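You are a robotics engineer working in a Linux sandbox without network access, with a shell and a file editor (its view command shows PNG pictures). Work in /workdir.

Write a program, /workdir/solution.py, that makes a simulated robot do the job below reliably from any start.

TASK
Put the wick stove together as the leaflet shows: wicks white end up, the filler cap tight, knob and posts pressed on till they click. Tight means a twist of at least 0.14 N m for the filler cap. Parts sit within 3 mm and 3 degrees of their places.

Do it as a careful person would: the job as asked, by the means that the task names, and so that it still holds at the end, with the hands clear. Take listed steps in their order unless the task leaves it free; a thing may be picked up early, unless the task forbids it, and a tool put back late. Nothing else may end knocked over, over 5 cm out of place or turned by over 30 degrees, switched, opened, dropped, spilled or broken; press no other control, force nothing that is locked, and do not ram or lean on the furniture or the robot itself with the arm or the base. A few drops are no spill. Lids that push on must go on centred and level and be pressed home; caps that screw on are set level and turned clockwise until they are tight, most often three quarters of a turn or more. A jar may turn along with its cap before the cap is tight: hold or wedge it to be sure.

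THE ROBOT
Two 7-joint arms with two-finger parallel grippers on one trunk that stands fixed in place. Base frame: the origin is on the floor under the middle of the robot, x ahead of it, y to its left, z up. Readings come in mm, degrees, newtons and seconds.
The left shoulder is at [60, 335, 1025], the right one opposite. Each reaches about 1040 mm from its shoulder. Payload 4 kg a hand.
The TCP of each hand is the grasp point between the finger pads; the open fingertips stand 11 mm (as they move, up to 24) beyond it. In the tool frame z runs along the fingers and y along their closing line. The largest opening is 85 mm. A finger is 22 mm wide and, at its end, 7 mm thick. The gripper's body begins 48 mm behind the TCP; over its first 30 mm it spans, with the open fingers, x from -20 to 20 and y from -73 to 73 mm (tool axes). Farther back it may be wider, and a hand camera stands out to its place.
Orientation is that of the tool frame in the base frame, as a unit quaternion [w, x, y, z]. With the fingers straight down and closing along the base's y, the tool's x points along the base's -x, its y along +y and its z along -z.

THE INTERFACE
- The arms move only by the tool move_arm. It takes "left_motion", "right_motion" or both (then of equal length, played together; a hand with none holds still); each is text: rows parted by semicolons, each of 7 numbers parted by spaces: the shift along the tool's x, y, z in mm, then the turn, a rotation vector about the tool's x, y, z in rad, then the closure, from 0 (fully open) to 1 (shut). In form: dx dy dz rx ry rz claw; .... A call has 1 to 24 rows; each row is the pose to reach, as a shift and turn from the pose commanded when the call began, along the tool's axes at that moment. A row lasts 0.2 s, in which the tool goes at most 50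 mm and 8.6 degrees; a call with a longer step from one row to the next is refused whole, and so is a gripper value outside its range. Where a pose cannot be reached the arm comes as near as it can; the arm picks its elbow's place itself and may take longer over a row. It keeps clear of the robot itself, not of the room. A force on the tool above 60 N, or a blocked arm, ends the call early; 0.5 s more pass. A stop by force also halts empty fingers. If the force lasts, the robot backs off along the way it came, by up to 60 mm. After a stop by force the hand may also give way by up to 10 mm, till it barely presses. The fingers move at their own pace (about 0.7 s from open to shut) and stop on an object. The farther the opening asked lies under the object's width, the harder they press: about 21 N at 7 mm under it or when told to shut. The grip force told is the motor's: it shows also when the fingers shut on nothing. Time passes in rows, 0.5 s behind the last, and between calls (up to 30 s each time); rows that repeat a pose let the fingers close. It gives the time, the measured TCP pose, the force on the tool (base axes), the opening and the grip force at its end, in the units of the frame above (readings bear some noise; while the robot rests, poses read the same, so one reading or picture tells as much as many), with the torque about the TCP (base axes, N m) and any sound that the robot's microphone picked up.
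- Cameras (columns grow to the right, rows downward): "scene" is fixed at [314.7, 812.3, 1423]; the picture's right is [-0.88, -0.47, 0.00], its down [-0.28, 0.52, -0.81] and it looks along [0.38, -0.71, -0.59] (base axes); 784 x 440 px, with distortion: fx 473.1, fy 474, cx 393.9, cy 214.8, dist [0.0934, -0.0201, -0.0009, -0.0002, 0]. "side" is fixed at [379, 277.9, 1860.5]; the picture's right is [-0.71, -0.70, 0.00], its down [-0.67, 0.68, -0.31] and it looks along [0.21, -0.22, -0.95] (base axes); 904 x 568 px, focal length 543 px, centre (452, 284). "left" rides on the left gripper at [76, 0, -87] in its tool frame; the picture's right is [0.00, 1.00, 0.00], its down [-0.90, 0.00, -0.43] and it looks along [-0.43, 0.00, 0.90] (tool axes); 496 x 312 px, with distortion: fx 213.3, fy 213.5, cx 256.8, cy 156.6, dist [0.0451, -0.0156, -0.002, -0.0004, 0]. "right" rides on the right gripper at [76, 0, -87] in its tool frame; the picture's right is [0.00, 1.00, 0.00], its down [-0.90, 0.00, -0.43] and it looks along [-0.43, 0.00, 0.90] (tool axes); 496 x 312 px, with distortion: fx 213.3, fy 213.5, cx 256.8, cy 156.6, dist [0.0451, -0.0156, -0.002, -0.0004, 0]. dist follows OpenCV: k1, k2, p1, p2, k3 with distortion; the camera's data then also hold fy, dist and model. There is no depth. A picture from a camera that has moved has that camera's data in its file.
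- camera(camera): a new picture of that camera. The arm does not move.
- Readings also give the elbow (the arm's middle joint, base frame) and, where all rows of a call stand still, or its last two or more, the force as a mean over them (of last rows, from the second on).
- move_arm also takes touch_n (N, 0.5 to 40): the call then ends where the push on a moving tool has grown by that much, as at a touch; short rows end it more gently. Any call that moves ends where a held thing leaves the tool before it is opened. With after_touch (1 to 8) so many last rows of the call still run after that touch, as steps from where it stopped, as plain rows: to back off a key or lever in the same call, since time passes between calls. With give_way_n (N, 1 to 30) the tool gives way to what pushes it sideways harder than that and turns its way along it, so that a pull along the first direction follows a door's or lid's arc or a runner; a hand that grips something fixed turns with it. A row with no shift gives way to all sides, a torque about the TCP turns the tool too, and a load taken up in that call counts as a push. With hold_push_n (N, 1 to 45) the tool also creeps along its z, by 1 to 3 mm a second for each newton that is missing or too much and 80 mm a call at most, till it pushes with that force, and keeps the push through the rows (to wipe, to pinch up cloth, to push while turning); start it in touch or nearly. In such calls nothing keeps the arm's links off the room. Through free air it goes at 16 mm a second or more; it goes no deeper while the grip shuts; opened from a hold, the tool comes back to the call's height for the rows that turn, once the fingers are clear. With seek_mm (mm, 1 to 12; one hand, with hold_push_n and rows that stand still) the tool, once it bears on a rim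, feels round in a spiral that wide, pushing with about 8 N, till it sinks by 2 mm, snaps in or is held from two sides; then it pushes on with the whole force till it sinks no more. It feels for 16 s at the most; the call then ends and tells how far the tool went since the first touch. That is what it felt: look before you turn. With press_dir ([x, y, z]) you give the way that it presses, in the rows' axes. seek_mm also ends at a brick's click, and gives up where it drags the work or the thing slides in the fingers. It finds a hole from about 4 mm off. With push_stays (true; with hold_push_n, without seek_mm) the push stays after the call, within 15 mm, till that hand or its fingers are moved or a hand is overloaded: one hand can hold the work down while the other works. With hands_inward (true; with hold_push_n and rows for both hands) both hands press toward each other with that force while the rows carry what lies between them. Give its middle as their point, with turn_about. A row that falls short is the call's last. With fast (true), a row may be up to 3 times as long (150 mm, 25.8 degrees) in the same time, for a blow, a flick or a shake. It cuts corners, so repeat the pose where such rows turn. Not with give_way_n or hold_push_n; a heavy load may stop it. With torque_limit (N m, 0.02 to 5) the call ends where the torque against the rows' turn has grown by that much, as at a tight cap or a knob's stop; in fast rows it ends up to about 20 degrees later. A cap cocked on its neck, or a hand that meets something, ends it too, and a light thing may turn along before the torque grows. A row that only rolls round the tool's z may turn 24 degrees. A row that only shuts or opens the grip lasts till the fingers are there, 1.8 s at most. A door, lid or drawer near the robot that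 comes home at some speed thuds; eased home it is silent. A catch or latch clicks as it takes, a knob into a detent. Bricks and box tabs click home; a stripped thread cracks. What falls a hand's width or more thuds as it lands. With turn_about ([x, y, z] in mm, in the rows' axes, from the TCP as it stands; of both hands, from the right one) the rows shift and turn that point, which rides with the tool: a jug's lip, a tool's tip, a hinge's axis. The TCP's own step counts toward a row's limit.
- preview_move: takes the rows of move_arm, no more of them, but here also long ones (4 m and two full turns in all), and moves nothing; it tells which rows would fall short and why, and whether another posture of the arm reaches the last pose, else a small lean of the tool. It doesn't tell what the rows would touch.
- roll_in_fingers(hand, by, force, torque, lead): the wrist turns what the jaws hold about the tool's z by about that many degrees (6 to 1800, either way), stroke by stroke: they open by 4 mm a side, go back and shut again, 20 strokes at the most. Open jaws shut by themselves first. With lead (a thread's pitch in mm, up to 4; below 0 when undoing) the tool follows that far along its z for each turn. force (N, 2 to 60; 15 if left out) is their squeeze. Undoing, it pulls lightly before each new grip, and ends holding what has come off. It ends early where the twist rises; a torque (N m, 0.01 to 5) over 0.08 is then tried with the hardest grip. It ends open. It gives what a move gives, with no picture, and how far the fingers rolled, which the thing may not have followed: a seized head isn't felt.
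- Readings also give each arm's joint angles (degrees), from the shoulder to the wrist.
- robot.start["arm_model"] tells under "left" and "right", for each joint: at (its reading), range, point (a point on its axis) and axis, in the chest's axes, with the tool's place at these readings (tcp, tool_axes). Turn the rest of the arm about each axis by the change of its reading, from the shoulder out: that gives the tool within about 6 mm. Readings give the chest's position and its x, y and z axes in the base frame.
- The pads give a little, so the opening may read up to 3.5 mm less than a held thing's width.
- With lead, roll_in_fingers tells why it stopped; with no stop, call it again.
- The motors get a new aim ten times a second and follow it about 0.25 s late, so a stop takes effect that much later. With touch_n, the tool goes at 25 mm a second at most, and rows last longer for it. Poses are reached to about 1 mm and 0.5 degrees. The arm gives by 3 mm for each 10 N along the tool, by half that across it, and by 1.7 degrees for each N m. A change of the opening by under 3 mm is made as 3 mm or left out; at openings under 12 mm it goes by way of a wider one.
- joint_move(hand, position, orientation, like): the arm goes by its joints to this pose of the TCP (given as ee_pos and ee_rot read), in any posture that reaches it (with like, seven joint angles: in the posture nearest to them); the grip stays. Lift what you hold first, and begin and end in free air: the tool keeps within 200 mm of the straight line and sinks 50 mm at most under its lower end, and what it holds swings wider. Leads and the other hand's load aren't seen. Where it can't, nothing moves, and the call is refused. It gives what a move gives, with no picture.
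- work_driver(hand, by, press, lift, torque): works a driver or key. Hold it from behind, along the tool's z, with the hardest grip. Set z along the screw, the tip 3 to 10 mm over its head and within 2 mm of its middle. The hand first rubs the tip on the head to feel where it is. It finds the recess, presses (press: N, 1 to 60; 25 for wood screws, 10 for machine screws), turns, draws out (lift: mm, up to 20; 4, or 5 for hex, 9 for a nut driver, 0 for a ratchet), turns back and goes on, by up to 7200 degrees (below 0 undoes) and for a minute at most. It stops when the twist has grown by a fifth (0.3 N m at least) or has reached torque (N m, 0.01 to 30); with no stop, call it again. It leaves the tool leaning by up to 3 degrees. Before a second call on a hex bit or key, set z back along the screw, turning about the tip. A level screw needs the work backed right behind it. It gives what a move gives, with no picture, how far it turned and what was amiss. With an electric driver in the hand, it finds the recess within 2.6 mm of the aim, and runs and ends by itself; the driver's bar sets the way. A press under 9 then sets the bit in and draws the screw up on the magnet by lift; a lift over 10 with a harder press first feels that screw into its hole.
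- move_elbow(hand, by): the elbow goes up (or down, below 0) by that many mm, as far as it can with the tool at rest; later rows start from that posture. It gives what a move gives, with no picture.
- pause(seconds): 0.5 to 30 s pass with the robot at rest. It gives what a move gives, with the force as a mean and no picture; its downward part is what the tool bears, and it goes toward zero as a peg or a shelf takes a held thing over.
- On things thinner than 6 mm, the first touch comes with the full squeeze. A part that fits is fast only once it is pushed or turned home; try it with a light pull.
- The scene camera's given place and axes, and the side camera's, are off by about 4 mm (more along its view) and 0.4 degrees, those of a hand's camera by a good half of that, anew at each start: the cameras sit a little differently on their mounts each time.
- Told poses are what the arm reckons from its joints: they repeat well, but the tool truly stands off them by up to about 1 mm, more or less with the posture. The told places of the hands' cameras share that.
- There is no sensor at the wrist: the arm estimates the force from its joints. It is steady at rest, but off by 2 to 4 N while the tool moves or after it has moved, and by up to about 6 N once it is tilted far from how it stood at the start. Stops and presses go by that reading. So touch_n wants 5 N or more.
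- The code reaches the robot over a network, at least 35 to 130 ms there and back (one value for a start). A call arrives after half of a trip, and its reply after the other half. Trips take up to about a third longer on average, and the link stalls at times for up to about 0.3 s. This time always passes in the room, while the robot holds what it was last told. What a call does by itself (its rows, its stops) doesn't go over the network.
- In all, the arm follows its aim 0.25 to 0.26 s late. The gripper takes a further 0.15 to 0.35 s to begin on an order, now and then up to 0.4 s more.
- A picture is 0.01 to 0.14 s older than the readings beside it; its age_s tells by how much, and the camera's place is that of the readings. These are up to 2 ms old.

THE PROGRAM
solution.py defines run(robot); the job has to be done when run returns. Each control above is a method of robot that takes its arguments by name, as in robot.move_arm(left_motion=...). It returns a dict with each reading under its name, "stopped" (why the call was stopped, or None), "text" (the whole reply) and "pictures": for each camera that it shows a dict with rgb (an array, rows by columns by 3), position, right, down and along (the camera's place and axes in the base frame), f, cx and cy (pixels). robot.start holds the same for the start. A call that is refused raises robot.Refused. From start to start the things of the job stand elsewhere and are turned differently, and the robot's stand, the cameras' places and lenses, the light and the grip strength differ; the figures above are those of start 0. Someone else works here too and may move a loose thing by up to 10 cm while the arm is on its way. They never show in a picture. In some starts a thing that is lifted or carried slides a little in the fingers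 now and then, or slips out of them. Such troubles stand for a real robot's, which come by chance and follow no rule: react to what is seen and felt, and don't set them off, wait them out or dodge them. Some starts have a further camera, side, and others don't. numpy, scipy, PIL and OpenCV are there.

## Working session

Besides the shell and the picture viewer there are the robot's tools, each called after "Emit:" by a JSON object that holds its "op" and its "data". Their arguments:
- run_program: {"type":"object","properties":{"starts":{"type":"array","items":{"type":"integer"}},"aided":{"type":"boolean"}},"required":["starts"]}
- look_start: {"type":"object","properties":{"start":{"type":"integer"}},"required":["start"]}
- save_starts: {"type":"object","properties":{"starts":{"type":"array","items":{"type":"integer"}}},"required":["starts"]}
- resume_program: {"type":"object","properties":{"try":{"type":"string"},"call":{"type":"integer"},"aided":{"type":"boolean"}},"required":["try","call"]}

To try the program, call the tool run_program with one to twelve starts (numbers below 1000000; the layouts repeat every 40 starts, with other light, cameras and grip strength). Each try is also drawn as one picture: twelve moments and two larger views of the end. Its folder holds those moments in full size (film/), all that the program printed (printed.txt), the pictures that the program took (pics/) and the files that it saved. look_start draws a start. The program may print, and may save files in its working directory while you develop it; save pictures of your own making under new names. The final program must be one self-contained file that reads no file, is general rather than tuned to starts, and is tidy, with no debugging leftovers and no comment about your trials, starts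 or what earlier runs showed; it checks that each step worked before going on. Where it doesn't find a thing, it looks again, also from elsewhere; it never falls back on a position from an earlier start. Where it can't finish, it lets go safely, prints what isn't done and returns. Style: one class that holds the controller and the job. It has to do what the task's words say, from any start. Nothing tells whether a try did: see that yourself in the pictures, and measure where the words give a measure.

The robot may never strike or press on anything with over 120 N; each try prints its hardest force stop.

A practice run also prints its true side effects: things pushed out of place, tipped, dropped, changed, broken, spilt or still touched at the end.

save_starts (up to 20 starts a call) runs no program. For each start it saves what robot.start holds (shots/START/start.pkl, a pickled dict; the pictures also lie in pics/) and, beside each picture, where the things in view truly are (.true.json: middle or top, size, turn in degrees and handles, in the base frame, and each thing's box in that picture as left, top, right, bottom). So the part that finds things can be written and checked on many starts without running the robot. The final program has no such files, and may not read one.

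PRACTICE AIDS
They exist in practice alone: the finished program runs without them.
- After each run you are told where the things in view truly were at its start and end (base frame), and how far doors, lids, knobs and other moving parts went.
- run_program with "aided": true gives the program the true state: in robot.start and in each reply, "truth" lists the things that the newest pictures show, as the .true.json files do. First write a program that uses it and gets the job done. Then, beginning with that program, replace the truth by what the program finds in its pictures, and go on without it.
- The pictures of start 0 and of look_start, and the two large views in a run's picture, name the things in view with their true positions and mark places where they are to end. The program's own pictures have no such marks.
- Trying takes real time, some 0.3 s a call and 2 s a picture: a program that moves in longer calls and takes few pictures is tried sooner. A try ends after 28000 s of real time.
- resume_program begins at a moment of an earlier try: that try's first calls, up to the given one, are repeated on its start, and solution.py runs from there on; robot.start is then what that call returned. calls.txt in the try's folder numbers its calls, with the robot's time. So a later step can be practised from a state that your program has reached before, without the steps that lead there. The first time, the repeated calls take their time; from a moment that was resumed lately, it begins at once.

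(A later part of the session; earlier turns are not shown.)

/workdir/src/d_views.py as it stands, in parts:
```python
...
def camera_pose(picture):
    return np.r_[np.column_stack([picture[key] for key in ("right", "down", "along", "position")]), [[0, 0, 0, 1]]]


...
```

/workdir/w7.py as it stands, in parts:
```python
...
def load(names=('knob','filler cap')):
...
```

```bash
cd /workdir; cat > tv.py <<'E'
import sys,glob,json,cv2,numpy as np
# usage: tv.py run x y z half  idx...   crops around a base point
d=sys.argv[1]; P=np.array(list(map(float,sys.argv[2:5]))); half=float(sys.argv[5])
fs=sorted(glob.glob(f'runs/{d}/pics/*.png'),key=lambda f:int(f.split('/')[-1].split('_')[0]))
lo,hi,st=map(int,sys.argv[6:9])
ims=[]
for i,f in list(enumerate(fs))[lo:hi:st]:
    j=json.load(open(f[:-4]+'.json')); j=j.get('camera',j) if isinstance(j.get('camera'),dict) else j
    R=np.array([j['right'],j['down'],j['along']]); p=R@(P-np.array(j['position']))
    if p[2]<30: continue
    u=j['f']*p[0]/p[2]+j['cx']; v=j['f']*p[1]/p[2]+j['cy']; r=j['f']*half/p[2]
    im=cv2.imread(f)
    if not(0<u<im.shape[1] and 0<v<im.shape[0]): continue
    s=150/r; M=np.array([[s,0,150-s*u],[0,s,150-s*v]])
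    c=cv2.warpAffine(im,M,(300,300),flags=cv2.INTER_CUBIC); cv2.putText(c,f"{i} {f.split('/')[-1][:-4]}",(3,14),0,0.45,(0,255,255),1); ims.append(c)
ims=ims[:16]
while len(ims)%4: ims.append(np.zeros((300,300,3),np.uint8))
cv2.imwrite('v/a.png',np.vstack([np.hstack(ims[k:k+4]) for k in range(0,len(ims),4)])); print(len(fs),len(ims))
E
python tv.py 034_start206 664 80 868 70 86 122 2
```

```text
174 12
```

View /workdir/v/a.png

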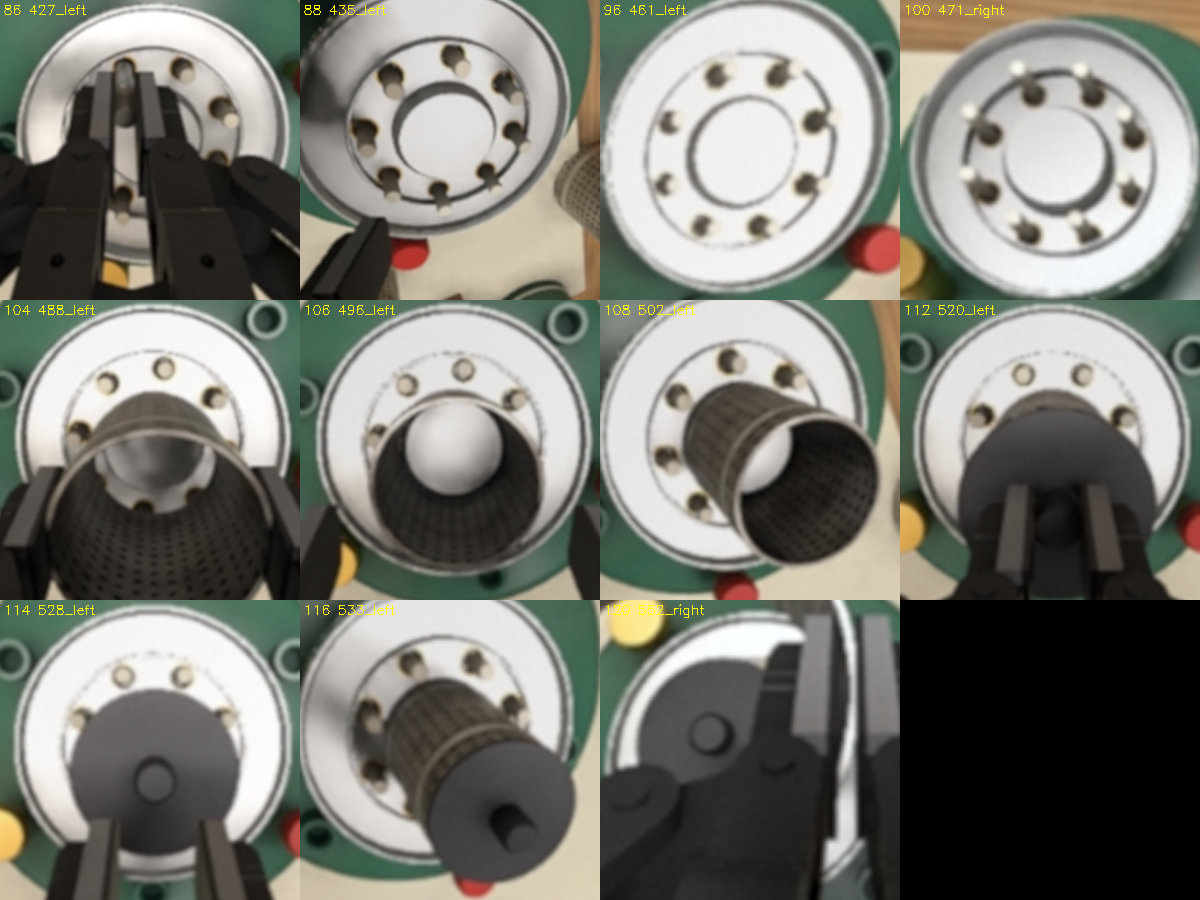

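Emit:
{"op": "run_program", "data": {"starts": [208,209,210,211,212,213,214,215]}}

```text
start 208: the program ran to its end; ended at 1383 s after 627 calls; force stops 0; side effects: none; picture: runs/035_start208/film.png
truly, at the start (base frame, mm): stove wick middle [434.0, 220.0, 774.0], turned -90.0 degrees; stove wick middle [434.0, 184.0, 774.0], turned -90.0 degrees; stove wick middle [434.0, 148.0, 774.0], turned -90.0 degrees; stove wick middle [434.0, 112.0, 774.0], turned -90.0 degrees; stove wick middle [474.0, 220.0, 774.0], turned -90.0 degrees; stove wick middle [474.0, 184.0, 774.0], turned -90.0 degrees; stove wick middle [474.0, 148.0, 774.0], turned -90.0 degrees; stove wick middle [474.0, 112.0, 774.0], turned -90.0 degrees; inner chimney middle [492.0, -373.0, 784.0], turned 68.0 degrees; outer chimney middle [647.0, -268.0, 787.0], turned -53.0 degrees; heat shield middle [669.0, -415.0, 794.0], turned -90.0 degrees; flame spreader middle [467.0, -468.0, 755.0], turned 41.0 degrees; pan support middle [664.0, 244.0, 752.0], turned 166.0 degrees; filler cap middle [402.0, 370.0, 745.0], turned -32.0 degrees; wick knob middle [442.0, 49.0, 750.0], turned -169.0 degrees; support post middle [554.0, -380.0, 824.0], turned -90.0 degrees
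truly, at the end (base frame, mm): stove wick middle [649.0, -84.0, 836.0], turned -159.0 degrees; stove wick middle [600.0, -105.0, 836.0], turned 162.0 degrees; stove wick middle [579.0, -56.0, 836.0], turned 141.0 degrees; stove wick middle [629.0, -35.0, 836.0], turned -11.0 degrees; stove wick middle [628.0, -105.0, 836.0], turned -72.0 degrees; stove wick middle [579.0, -84.0, 836.0], turned -104.0 degrees; stove wick middle [599.0, -35.0, 836.0], turned 130.0 degrees; stove wick middle [649.0, -55.0, 836.0], turned -173.0 degrees; inner chimney middle [615.0, -70.0, 891.0], turned 46.0 degrees; outer chimney middle [614.0, -69.0, 894.0], turned -81.0 degrees; heat shield middle [614.0, -71.0, 901.0], turned -99.0 degrees; flame spreader middle [615.0, -69.0, 940.0], turned 38.0 degrees; pan support middle [614.0, -70.0, 969.0], turned 30.0 degrees; filler cap middle [566.0, 13.0, 834.0], turned 158.0 degrees; wick knob middle [566.0, -153.0, 839.0], turned -165.0 degrees; support post middle [659.0, 8.0, 887.0], turned 27.0 degrees
The stove is put together.

start 209: the program ran to its end; ended at 1761 s after 787 calls; force stops 0; side effects: none; picture: runs/035_start209/film.png
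truly, at the start (base frame, mm): stove wick middle [484.0, 420.0, 774.0], turned -90.0 degrees; stove wick middle [484.0, 384.0, 774.0], turned -90.0 degrees; stove wick middle [484.0, 348.0, 774.0], turned -90.0 degrees; stove wick middle [484.0, 312.0, 774.0], turned -90.0 degrees; stove wick middle [524.0, 420.0, 774.0], turned -90.0 degrees; stove wick middle [524.0, 384.0, 774.0], turned -90.0 degrees; stove wick middle [524.0, 348.0, 774.0], turned -90.0 degrees; stove wick middle [524.0, 312.0, 774.0], turned -90.0 degrees; inner chimney middle [572.0, -91.0, 784.0], turned -139.0 degrees; outer chimney middle [829.0, -59.0, 783.0], turned -97.0 degrees; heat shield middle [719.0, -215.0, 794.0], turned -90.0 degrees; flame spreader middle [477.0, -197.0, 755.0], turned 59.0 degrees; pan support middle [666.0, 469.0, 752.0], turned 93.0 degrees; filler cap middle [427.0, 594.0, 738.0], turned 130.0 degrees; wick knob middle [426.0, -83.0, 745.0], turned -62.0 degrees; support post middle [604.0, -180.0, 824.0], turned -90.0 degrees
truly, at the end (base frame, mm): stove wick middle [679.0, 95.0, 836.0], turned 172.0 degrees; stove wick middle [650.0, 95.0, 836.0], turned -110.0 degrees; stove wick middle [629.0, 145.0, 836.0], turned 14.0 degrees; stove wick middle [679.0, 165.0, 836.0], turned -131.0 degrees; stove wick middle [699.0, 116.0, 836.0], turned -47.0 degrees; stove wick middle [629.0, 116.0, 836.0], turned -53.0 degrees; stove wick middle [650.0, 165.0, 836.0], turned 172.0 degrees; stove wick middle [699.0, 144.0, 836.0], turned -143.0 degrees; inner chimney middle [665.0, 130.0, 891.0], turned -74.0 degrees; outer chimney middle [664.0, 130.0, 894.0], turned -65.0 degrees; heat shield middle [664.0, 130.0, 901.0], turned -3.0 degrees; flame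 spreader middle [666.0, 130.0, 940.0], turned 135.0 degrees; pan support middle [665.0, 131.0, 969.0], turned 30.0 degrees; filler cap middle [616.0, 213.0, 834.0], turned 99.0 degrees; wick knob middle [616.0, 47.0, 839.0], turned -159.0 degrees; support post middle [709.0, 208.0, 887.0], turned -10.0 degrees
wick: it slipped out of the fingers.
wick: it can't be seen on its seat.
The stove is put together.

start 210: the program ran to its end; ended at 1333 s after 619 calls; force stops 0; side effects: none; picture: runs/035_start210/film.png
truly, at the start (base frame, mm): stove wick middle [384.0, 270.0, 774.0], turned -90.0 degrees; stove wick middle [384.0, 234.0, 774.0], turned -90.0 degrees; stove wick middle [384.0, 198.0, 774.0], turned -90.0 degrees; stove wick middle [384.0, 162.0, 774.0], turned -90.0 degrees; stove wick middle [424.0, 270.0, 774.0], turned -90.0 degrees; stove wick middle [424.0, 234.0, 774.0], turned -90.0 degrees; stove wick middle [424.0, 198.0, 774.0], turned -90.0 degrees; stove wick middle [424.0, 162.0, 774.0], turned -90.0 degrees; inner chimney middle [450.0, -434.0, 784.0], turned 175.0 degrees; outer chimney middle [657.0, -214.0, 787.0], turned -1.0 degrees; heat shield middle [595.0, -422.0, 794.0], turned 98.0 degrees; flame spreader middle [431.0, -292.0, 755.0], turned -54.0 degrees; pan support middle [615.0, 261.0, 752.0], turned -16.0 degrees; filler cap middle [443.0, 391.0, 750.0], turned 43.0 degrees; wick knob middle [558.0, -224.0, 750.0], turned -92.0 degrees; support post middle [504.0, -330.0, 824.0], turned -90.0 degrees
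truly, at the end (base frame, mm): stove wick middle [599.0, -35.0, 836.0], turned -101.0 degrees; stove wick middle [550.0, -55.0, 836.0], turned -87.0 degrees; stove wick middle [529.0, -5.0, 836.0], turned -43.0 degrees; stove wick middle [578.0, 15.0, 836.0], turned -143.0 degrees; stove wick middle [578.0, -55.0, 836.0], turned -89.0 degrees; stove wick middle [529.0, -35.0, 836.0], turned 143.0 degrees; stove wick middle [549.0, 15.0, 836.0], turned 139.0 degrees; stove wick middle [599.0, -5.0, 836.0], turned -177.0 degrees; inner chimney middle [565.0, -20.0, 891.0], turned 140.0 degrees; outer chimney middle [564.0, -20.0, 894.0], turned 39.0 degrees; heat shield middle [563.0, -20.0, 901.0], turned 97.0 degrees; flame spreader middle [565.0, -20.0, 940.0], turned -123.0 degrees; pan support middle [564.0, -19.0, 969.0], turned 31.0 degrees; filler cap middle [516.0, 63.0, 834.0], turned -43.0 degrees; wick knob middle [516.0, -103.0, 839.0], turned -60.0 degrees; support post middle [609.0, 58.0, 887.0], turned 31.0 degrees
The stove is put together.

start 211: the program ran to its end; ended at 1364 s after 628 calls; force stops 0; side effects: none; picture: runs/035_start211/film.png
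truly, at the start (base frame, mm): stove wick middle [534.0, 270.0, 774.0], turned -90.0 degrees; stove wick middle [534.0, 234.0, 774.0], turned -90.0 degrees; stove wick middle [534.0, 198.0, 774.0], turned -90.0 degrees; stove wick middle [534.0, 162.0, 774.0], turned -90.0 degrees; stove wick middle [574.0, 270.0, 774.0], turned -90.0 degrees; stove wick middle [574.0, 234.0, 774.0], turned -90.0 degrees; stove wick middle [574.0, 198.0, 774.0], turned -90.0 degrees; stove wick middle [574.0, 162.0, 774.0], turned -90.0 degrees; inner chimney middle [512.0, -189.0, 784.0], turned -135.0 degrees; outer chimney middle [784.0, -220.0, 787.0], turned -90.0 degrees; heat shield middle [769.0, -365.0, 794.0], turned -90.0 degrees; flame spreader middle [546.0, -470.0, 749.0], turned -59.0 degrees; pan support middle [790.0, 291.0, 752.0], turned 89.0 degrees; filler cap middle [528.0, 432.0, 738.0], turned -125.0 degrees; wick knob middle [497.0, -376.0, 750.0], turned 63.0 degrees; support post middle [654.0, -330.0, 824.0], turned -90.0 degrees
truly, at the end (base frame, mm): stove wick middle [749.0, -35.0, 836.0], turned -143.0 degrees; stove wick middle [700.0, -55.0, 836.0], turned -106.0 degrees; stove wick middle [679.0, -6.0, 836.0], turned -165.0 degrees; stove wick middle [728.0, 15.0, 836.0], turned -137.0 degrees; stove wick middle [728.0, -55.0, 836.0], turned -175.0 degrees; stove wick middle [679.0, -34.0, 836.0], turned -29.0 degrees; stove wick middle [700.0, 15.0, 836.0], turned -165.0 degrees; stove wick middle [749.0, -5.0, 836.0], turned -170.0 degrees; inner chimney middle [714.0, -19.0, 891.0], turned -58.0 degrees; outer chimney middle [714.0, -19.0, 894.0], turned -64.0 degrees; heat shield middle [713.0, -20.0, 901.0], turned 1.0 degrees;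 flame spreader middle [715.0, -19.0, 940.0], turned 63.0 degrees; pan support middle [714.0, -19.0, 969.0], turned 30.0 degrees; filler cap middle [666.0, 63.0, 834.0], turned 68.0 degrees; wick knob middle [666.0, -103.0, 839.0], turned 53.0 degrees; support post middle [759.0, 58.0, 887.0], turned -8.0 degrees
The stove is put together.

start 212: the program ran to its end; ended at 1348 s after 630 calls; force stops 0; side effects: none; picture: runs/035_start212/film.png
truly, at the start (base frame, mm): stove wick middle [534.0, 420.0, 774.0], turned -90.0 degrees; stove wick middle [534.0, 384.0, 774.0], turned -90.0 degrees; stove wick middle [534.0, 348.0, 774.0], turned -90.0 degrees; stove wick middle [534.0, 312.0, 774.0], turned -90.0 degrees; stove wick middle [574.0, 420.0, 774.0], turned -90.0 degrees; stove wick middle [574.0, 384.0, 774.0], turned -90.0 degrees; stove wick middle [574.0, 348.0, 774.0], turned -90.0 degrees; stove wick middle [574.0, 312.0, 774.0], turned -90.0 degrees; inner chimney middle [498.0, 80.0, 784.0], turned -161.0 degrees; outer chimney middle [845.0, -90.0, 787.0], turned 115.0 degrees; heat shield middle [752.0, -329.0, 791.0], turned 84.0 degrees; flame spreader middle [582.0, -247.0, 755.0], turned 87.0 degrees; pan support middle [758.0, 477.0, 752.0], turned 108.0 degrees; filler cap middle [514.0, 555.0, 750.0], turned -147.0 degrees; wick knob middle [517.0, 201.0, 750.0], turned -176.0 degrees; support post middle [654.0, -180.0, 824.0], turned -90.0 degrees
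truly, at the end (base frame, mm): stove wick middle [750.0, 116.0, 836.0], turned -153.0 degrees; stove wick middle [700.0, 95.0, 836.0], turned -55.0 degrees; stove wick middle [679.0, 144.0, 836.0], turned -22.0 degrees; stove wick middle [729.0, 165.0, 836.0], turned 159.0 degrees; stove wick middle [729.0, 95.0, 836.0], turned -174.0 degrees; stove wick middle [679.0, 116.0, 836.0], turned -50.0 degrees; stove wick middle [700.0, 165.0, 836.0], turned 166.0 degrees; stove wick middle [750.0, 145.0, 836.0], turned -173.0 degrees; inner chimney middle [715.0, 130.0, 891.0], turned 149.0 degrees; outer chimney middle [714.0, 130.0, 894.0], turned 134.0 degrees; heat shield middle [714.0, 129.0, 901.0], turned 157.0 degrees; flame spreader middle [716.0, 129.0, 940.0], turned 50.0 degrees; pan support middle [715.0, 130.0, 969.0], turned 30.0 degrees; filler cap middle [666.0, 213.0, 834.0], turned 105.0 degrees; wick knob middle [666.0, 47.0, 839.0], turned -119.0 degrees; support post middle [759.0, 208.0, 887.0], turned -20.0 degrees
The stove is put together.

start 213: the program ran to its end; ended at 1355 s after 635 calls; force stops 0; side effects: none; picture: runs/035_start213/film.png
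truly, at the start (base frame, mm): stove wick middle [484.0, 320.0, 774.0], turned -90.0 degrees; stove wick middle [484.0, 284.0, 774.0], turned -90.0 degrees; stove wick middle [484.0, 248.0, 774.0], turned -90.0 degrees; stove wick middle [484.0, 212.0, 774.0], turned -90.0 degrees; stove wick middle [524.0, 320.0, 774.0], turned -90.0 degrees; stove wick middle [524.0, 284.0, 774.0], turned -90.0 degrees; stove wick middle [524.0, 248.0, 774.0], turned -90.0 degrees; stove wick middle [524.0, 212.0, 774.0], turned -90.0 degrees; inner chimney middle [455.0, -249.0, 784.0], turned -132.0 degrees; outer chimney middle [620.0, -175.0, 787.0], turned -98.0 degrees; heat shield middle [811.0, -204.0, 793.0], turned 165.0 degrees; flame spreader middle [505.0, -409.0, 752.0], turned 112.0 degrees; pan support middle [702.0, 332.0, 752.0], turned 2.0 degrees; filler cap middle [446.0, 446.0, 750.0], turned 165.0 degrees; wick knob middle [513.0, 99.0, 750.0], turned 128.0 degrees; support post middle [604.0, -280.0, 824.0], turned -90.0 degrees
truly, at the end (base frame, mm): stove wick middle [650.0, 65.0, 836.0], turned -39.0 degrees; inner chimney middle [665.0, 31.0, 891.0], turned -106.0 degrees; outer chimney middle [665.0, 31.0, 894.0], turned -163.0 degrees; heat shield middle [665.0, 30.0, 901.0], turned 165.0 degrees; flame spreader middle [665.0, 32.0, 940.0], turned -114.0 degrees; pan support middle [664.0, 31.0, 969.0], turned 30.0 degrees; filler cap middle [616.0, 113.0, 834.0], turned 60.0 degrees; wick knob middle [616.0, -53.0, 839.0], turned 47.0 degrees; support post middle [709.0, 108.0, 887.0], turned -9.0 degrees; support post middle [574.0, 30.0, 887.0], turned -17.0 degrees; support post middle [709.0, -48.0, 887.0], turned -4.0 degrees; dish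 brush middle [50.0, -648.0, 930.0], turned 180.0 degrees
The stove is put together.

start 214: the program ran to its end; ended at 1443 s after 681 calls; force stops 0; side effects: none; picture: runs/035_start214/film.png
truly, at the start (base frame, mm): stove wick middle [434.0, 270.0, 774.0], turned -90.0 degrees; stove wick middle [434.0, 234.0, 774.0], turned -90.0 degrees; stove wick middle [434.0, 198.0, 774.0], turned -90.0 degrees; stove wick middle [434.0, 162.0, 774.0], turned -90.0 degrees; stove wick middle [474.0, 270.0, 774.0], turned -90.0 degrees; stove wick middle [474.0, 234.0, 774.0], turned -90.0 degrees; stove wick middle [474.0, 198.0, 774.0], turned -90.0 degrees; stove wick middle [474.0, 162.0, 774.0], turned -90.0 degrees; inner chimney middle [462.0, -223.0, 784.0], turned 85.0 degrees; outer chimney middle [649.0, -204.0, 787.0], turned -95.0 degrees; heat shield middle [656.0, -383.0, 794.0], turned 160.0 degrees; flame spreader middle [405.0, -387.0, 755.0], turned -17.0 degrees; pan support middle [647.0, 283.0, 752.0], turned -32.0 degrees; filler cap middle [403.0, 372.0, 750.0], turned -136.0 degrees; wick knob middle [377.0, -299.0, 744.0], turned 20.0 degrees; support post middle [554.0, -330.0, 824.0], turned -90.0 degrees
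truly, at the end (base frame, mm): stove wick middle [649.0, -34.0, 836.0], turned -136.0 degrees; stove wick middle [600.0, -55.0, 836.0], turned -160.0 degrees; stove wick middle [579.0, -5.0, 836.0], turned -157.0 degrees; stove wick middle [628.0, 15.0, 836.0], turned -135.0 degrees; stove wick middle [629.0, -55.0, 836.0], turned -87.0 degrees; stove wick middle [579.0, -34.0, 836.0], turned -101.0 degrees; stove wick middle [600.0, 15.0, 836.0], turned 138.0 degrees; stove wick middle [649.0, -5.0, 836.0], turned -176.0 degrees; inner chimney middle [615.0, -20.0, 891.0], turned -95.0 degrees; outer chimney middle [614.0, -20.0, 894.0], turned -24.0 degrees; heat shield middle [614.0, -20.0, 901.0], turned 132.0 degrees; flame spreader middle [615.0, -21.0, 940.0], turned 146.0 degrees; pan support middle [615.0, -20.0, 969.0], turned -90.0 degrees; filler cap middle [566.0, 63.0, 834.0], turned 137.0 degrees; wick knob middle [566.0, -103.0, 839.0], turned -96.0 degrees; support post middle [659.0, 58.0, 887.0], turned 10.0 degrees
inner chimney: it is no longer in its place.
The stove is put together.

start 215: the program ran to its end; ended at 1417 s after 664 calls; force stops 0; side effects: none; picture: runs/035_start215/film.png
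truly, at the start (base frame, mm): stove wick middle [484.0, 370.0, 774.0], turned -90.0 degrees; stove wick middle [484.0, 334.0, 774.0], turned -90.0 degrees; stove wick middle [484.0, 298.0, 774.0], turned -90.0 degrees; stove wick middle [484.0, 262.0, 774.0], turned -90.0 degrees; stove wick middle [524.0, 370.0, 774.0], turned -90.0 degrees; stove wick middle [524.0, 334.0, 774.0], turned -90.0 degrees; stove wick middle [524.0, 298.0, 774.0], turned -90.0 degrees; stove wick middle [524.0, 262.0, 774.0], turned -90.0 degrees; inner chimney middle [484.0, -40.0, 784.0], turned 23.0 degrees; outer chimney middle [734.0, -120.0, 787.0], turned -90.0 degrees; heat shield middle [482.0, -348.0, 791.0], turned 131.0 degrees; flame spreader middle [635.0, -149.0, 755.0], turned -169.0 degrees; pan support middle [741.0, 414.0, 752.0], turned -175.0 degrees; filler cap middle [538.0, 434.0, 750.0], turned 149.0 degrees; wick knob middle [567.0, -195.0, 750.0], turned -7.0 degrees; support post middle [604.0, -230.0, 824.0], turned -90.0 degrees
truly, at the end (base frame, mm): stove wick middle [700.0, 65.0, 836.0], turned -94.0 degrees; stove wick middle [650.0, 44.0, 836.0], turned -145.0 degrees; stove wick middle [629.0, 95.0, 836.0], turned -128.0 degrees; stove wick middle [679.0, 115.0, 836.0], turned -97.0 degrees; stove wick middle [679.0, 45.0, 836.0], turned 150.0 degrees; stove wick middle [630.0, 65.0, 836.0], turned -92.0 degrees; stove wick middle [650.0, 115.0, 836.0], turned -116.0 degrees; stove wick middle [700.0, 95.0, 836.0], turned -29.0 degrees; inner chimney middle [665.0, 80.0, 891.0], turned -41.0 degrees; outer chimney middle [664.0, 79.0, 894.0], turned -17.0 degrees; heat shield middle [665.0, 81.0, 901.0], turned -126.0 degrees; flame spreader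 middle [666.0, 80.0, 940.0], turned -132.0 degrees; pan support middle [665.0, 80.0, 969.0], turned 150.0 degrees; filler cap middle [616.0, 163.0, 834.0], turned 121.0 degrees; wick knob middle [617.0, -3.0, 839.0], turned 165.0 degrees; support post middle [709.0, 158.0, 887.0], turned -85.0 degrees
inner chimney: it slipped out of the fingers.
The stove is put together.
```

```bash
cd /workdir; cat > tw.py <<'E'
import sys,glob,json,cv2,numpy as np
# usage: tw.py run:x:y ...  the pictures of the burner just before the inner chimney hides it
def crops(d,P,half):
    fs=sorted(glob.glob(f'runs/{d}/pics/*.png'),key=lambda f:int(f.split('/')[-1].split('_')[0]))
    for i,f in enumerate(fs):
        j=json.load(open(f[:-4]+'.json'))
        R=np.array([j['right'],j['down'],j['along']]); p=R@(P-np.array(j['position']))
        if p[2]<30: continue
        u=j['f']*p[0]/p[2]+j['cx']; v=j['f']*p[1]/p[2]+j['cy']; r=j['f']*half/p[2]
        im=cv2.imread(f)
        if not(0<u<im.shape[1] and 0<v<im.shape[0]): continue
        s=160/r; M=np.array([[s,0,160-s*u],[0,s,160-s*v]])
        c=cv2.warpAffine(im,M,(320,320),flags=cv2.INTER_CUBIC); cv2.putText(c,f"{d[-3:]} #{i}",(3,14),0,0.5,(0,255,255),1)
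        yield i,p[2],c
rows=[]
for a in sys.argv[1:]:
    d,x,y,lo=a.split(':'); cs=[c for i,z,c in crops(d,np.array([float(x),float(y),862]),58) if i>=int(lo) and z<260][:8]
    rows+=[np.hstack(cs[:4]),np.hstack(cs[4:8])]
cv2.imwrite('v/a.png',np.vstack(rows))
E
ls runs/035_start209/pics/*.png | wc -l; ls runs/035_start213/pics/*.png | wc -l; python tw.py 035_start209:664:130:118 035_start213:664:30:84
```

```text
181
152
```

View /workdir/v/a.png

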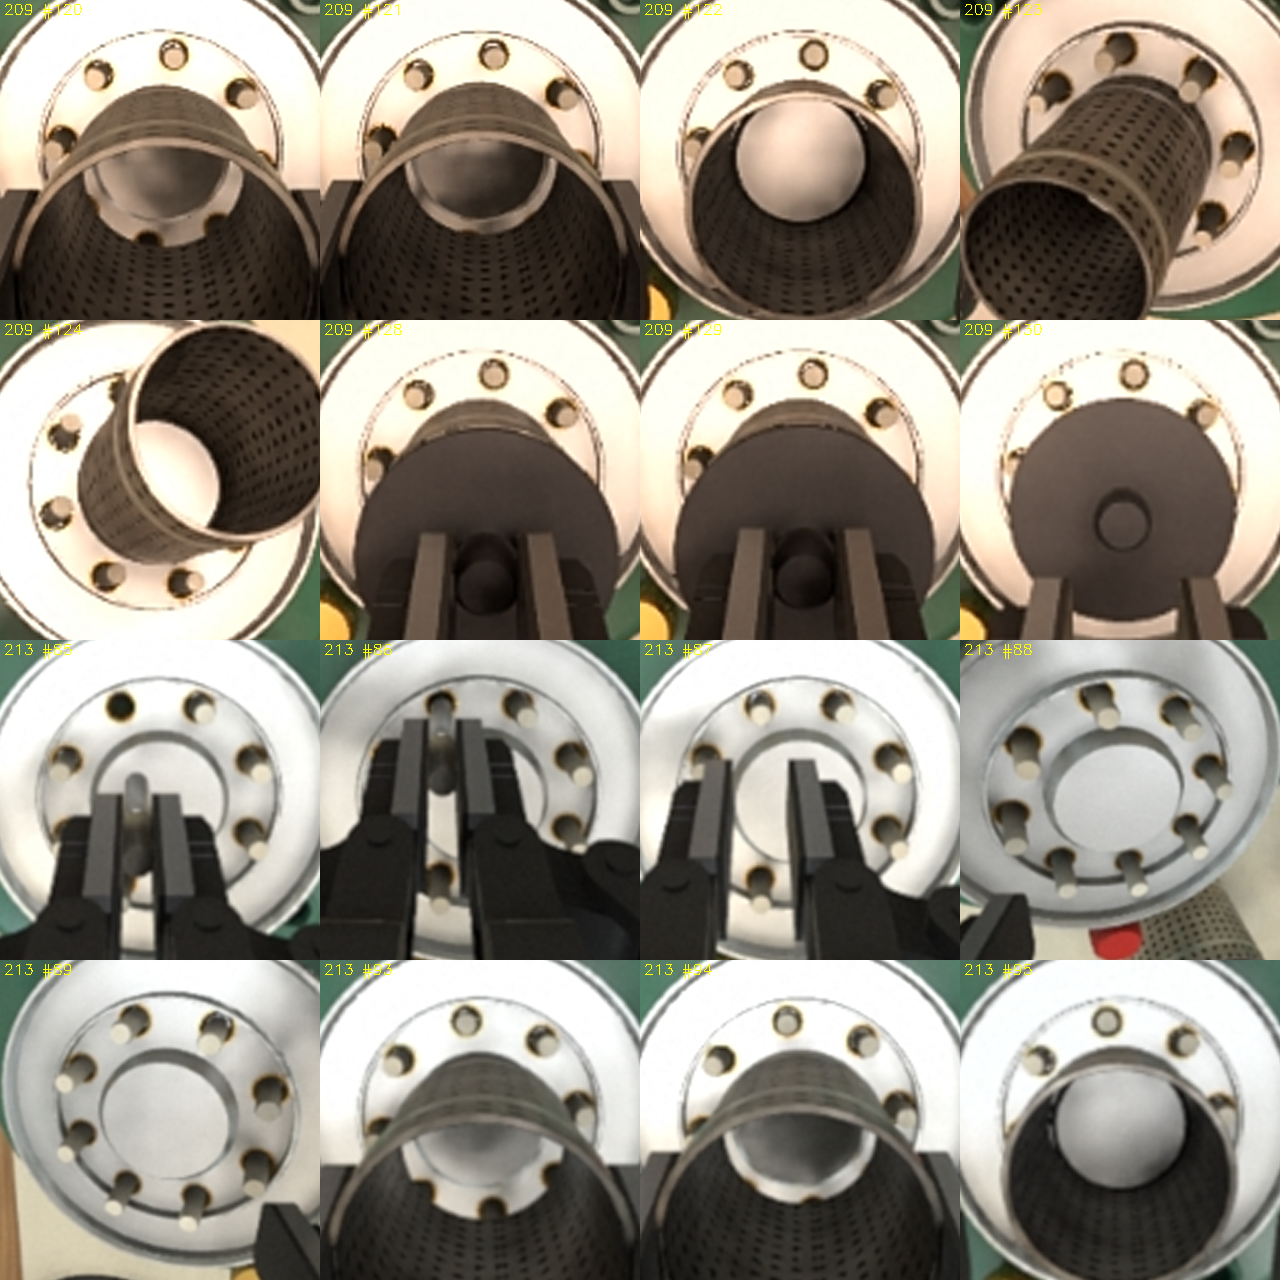

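```bash
cd /workdir; python tw.py 035_start209:664:130:107; python - <<'E'
import cv2
im=cv2.imread('/workdir/v/a.png'); print(im.shape)
E
```

```text
(640, 1280, 3)
```

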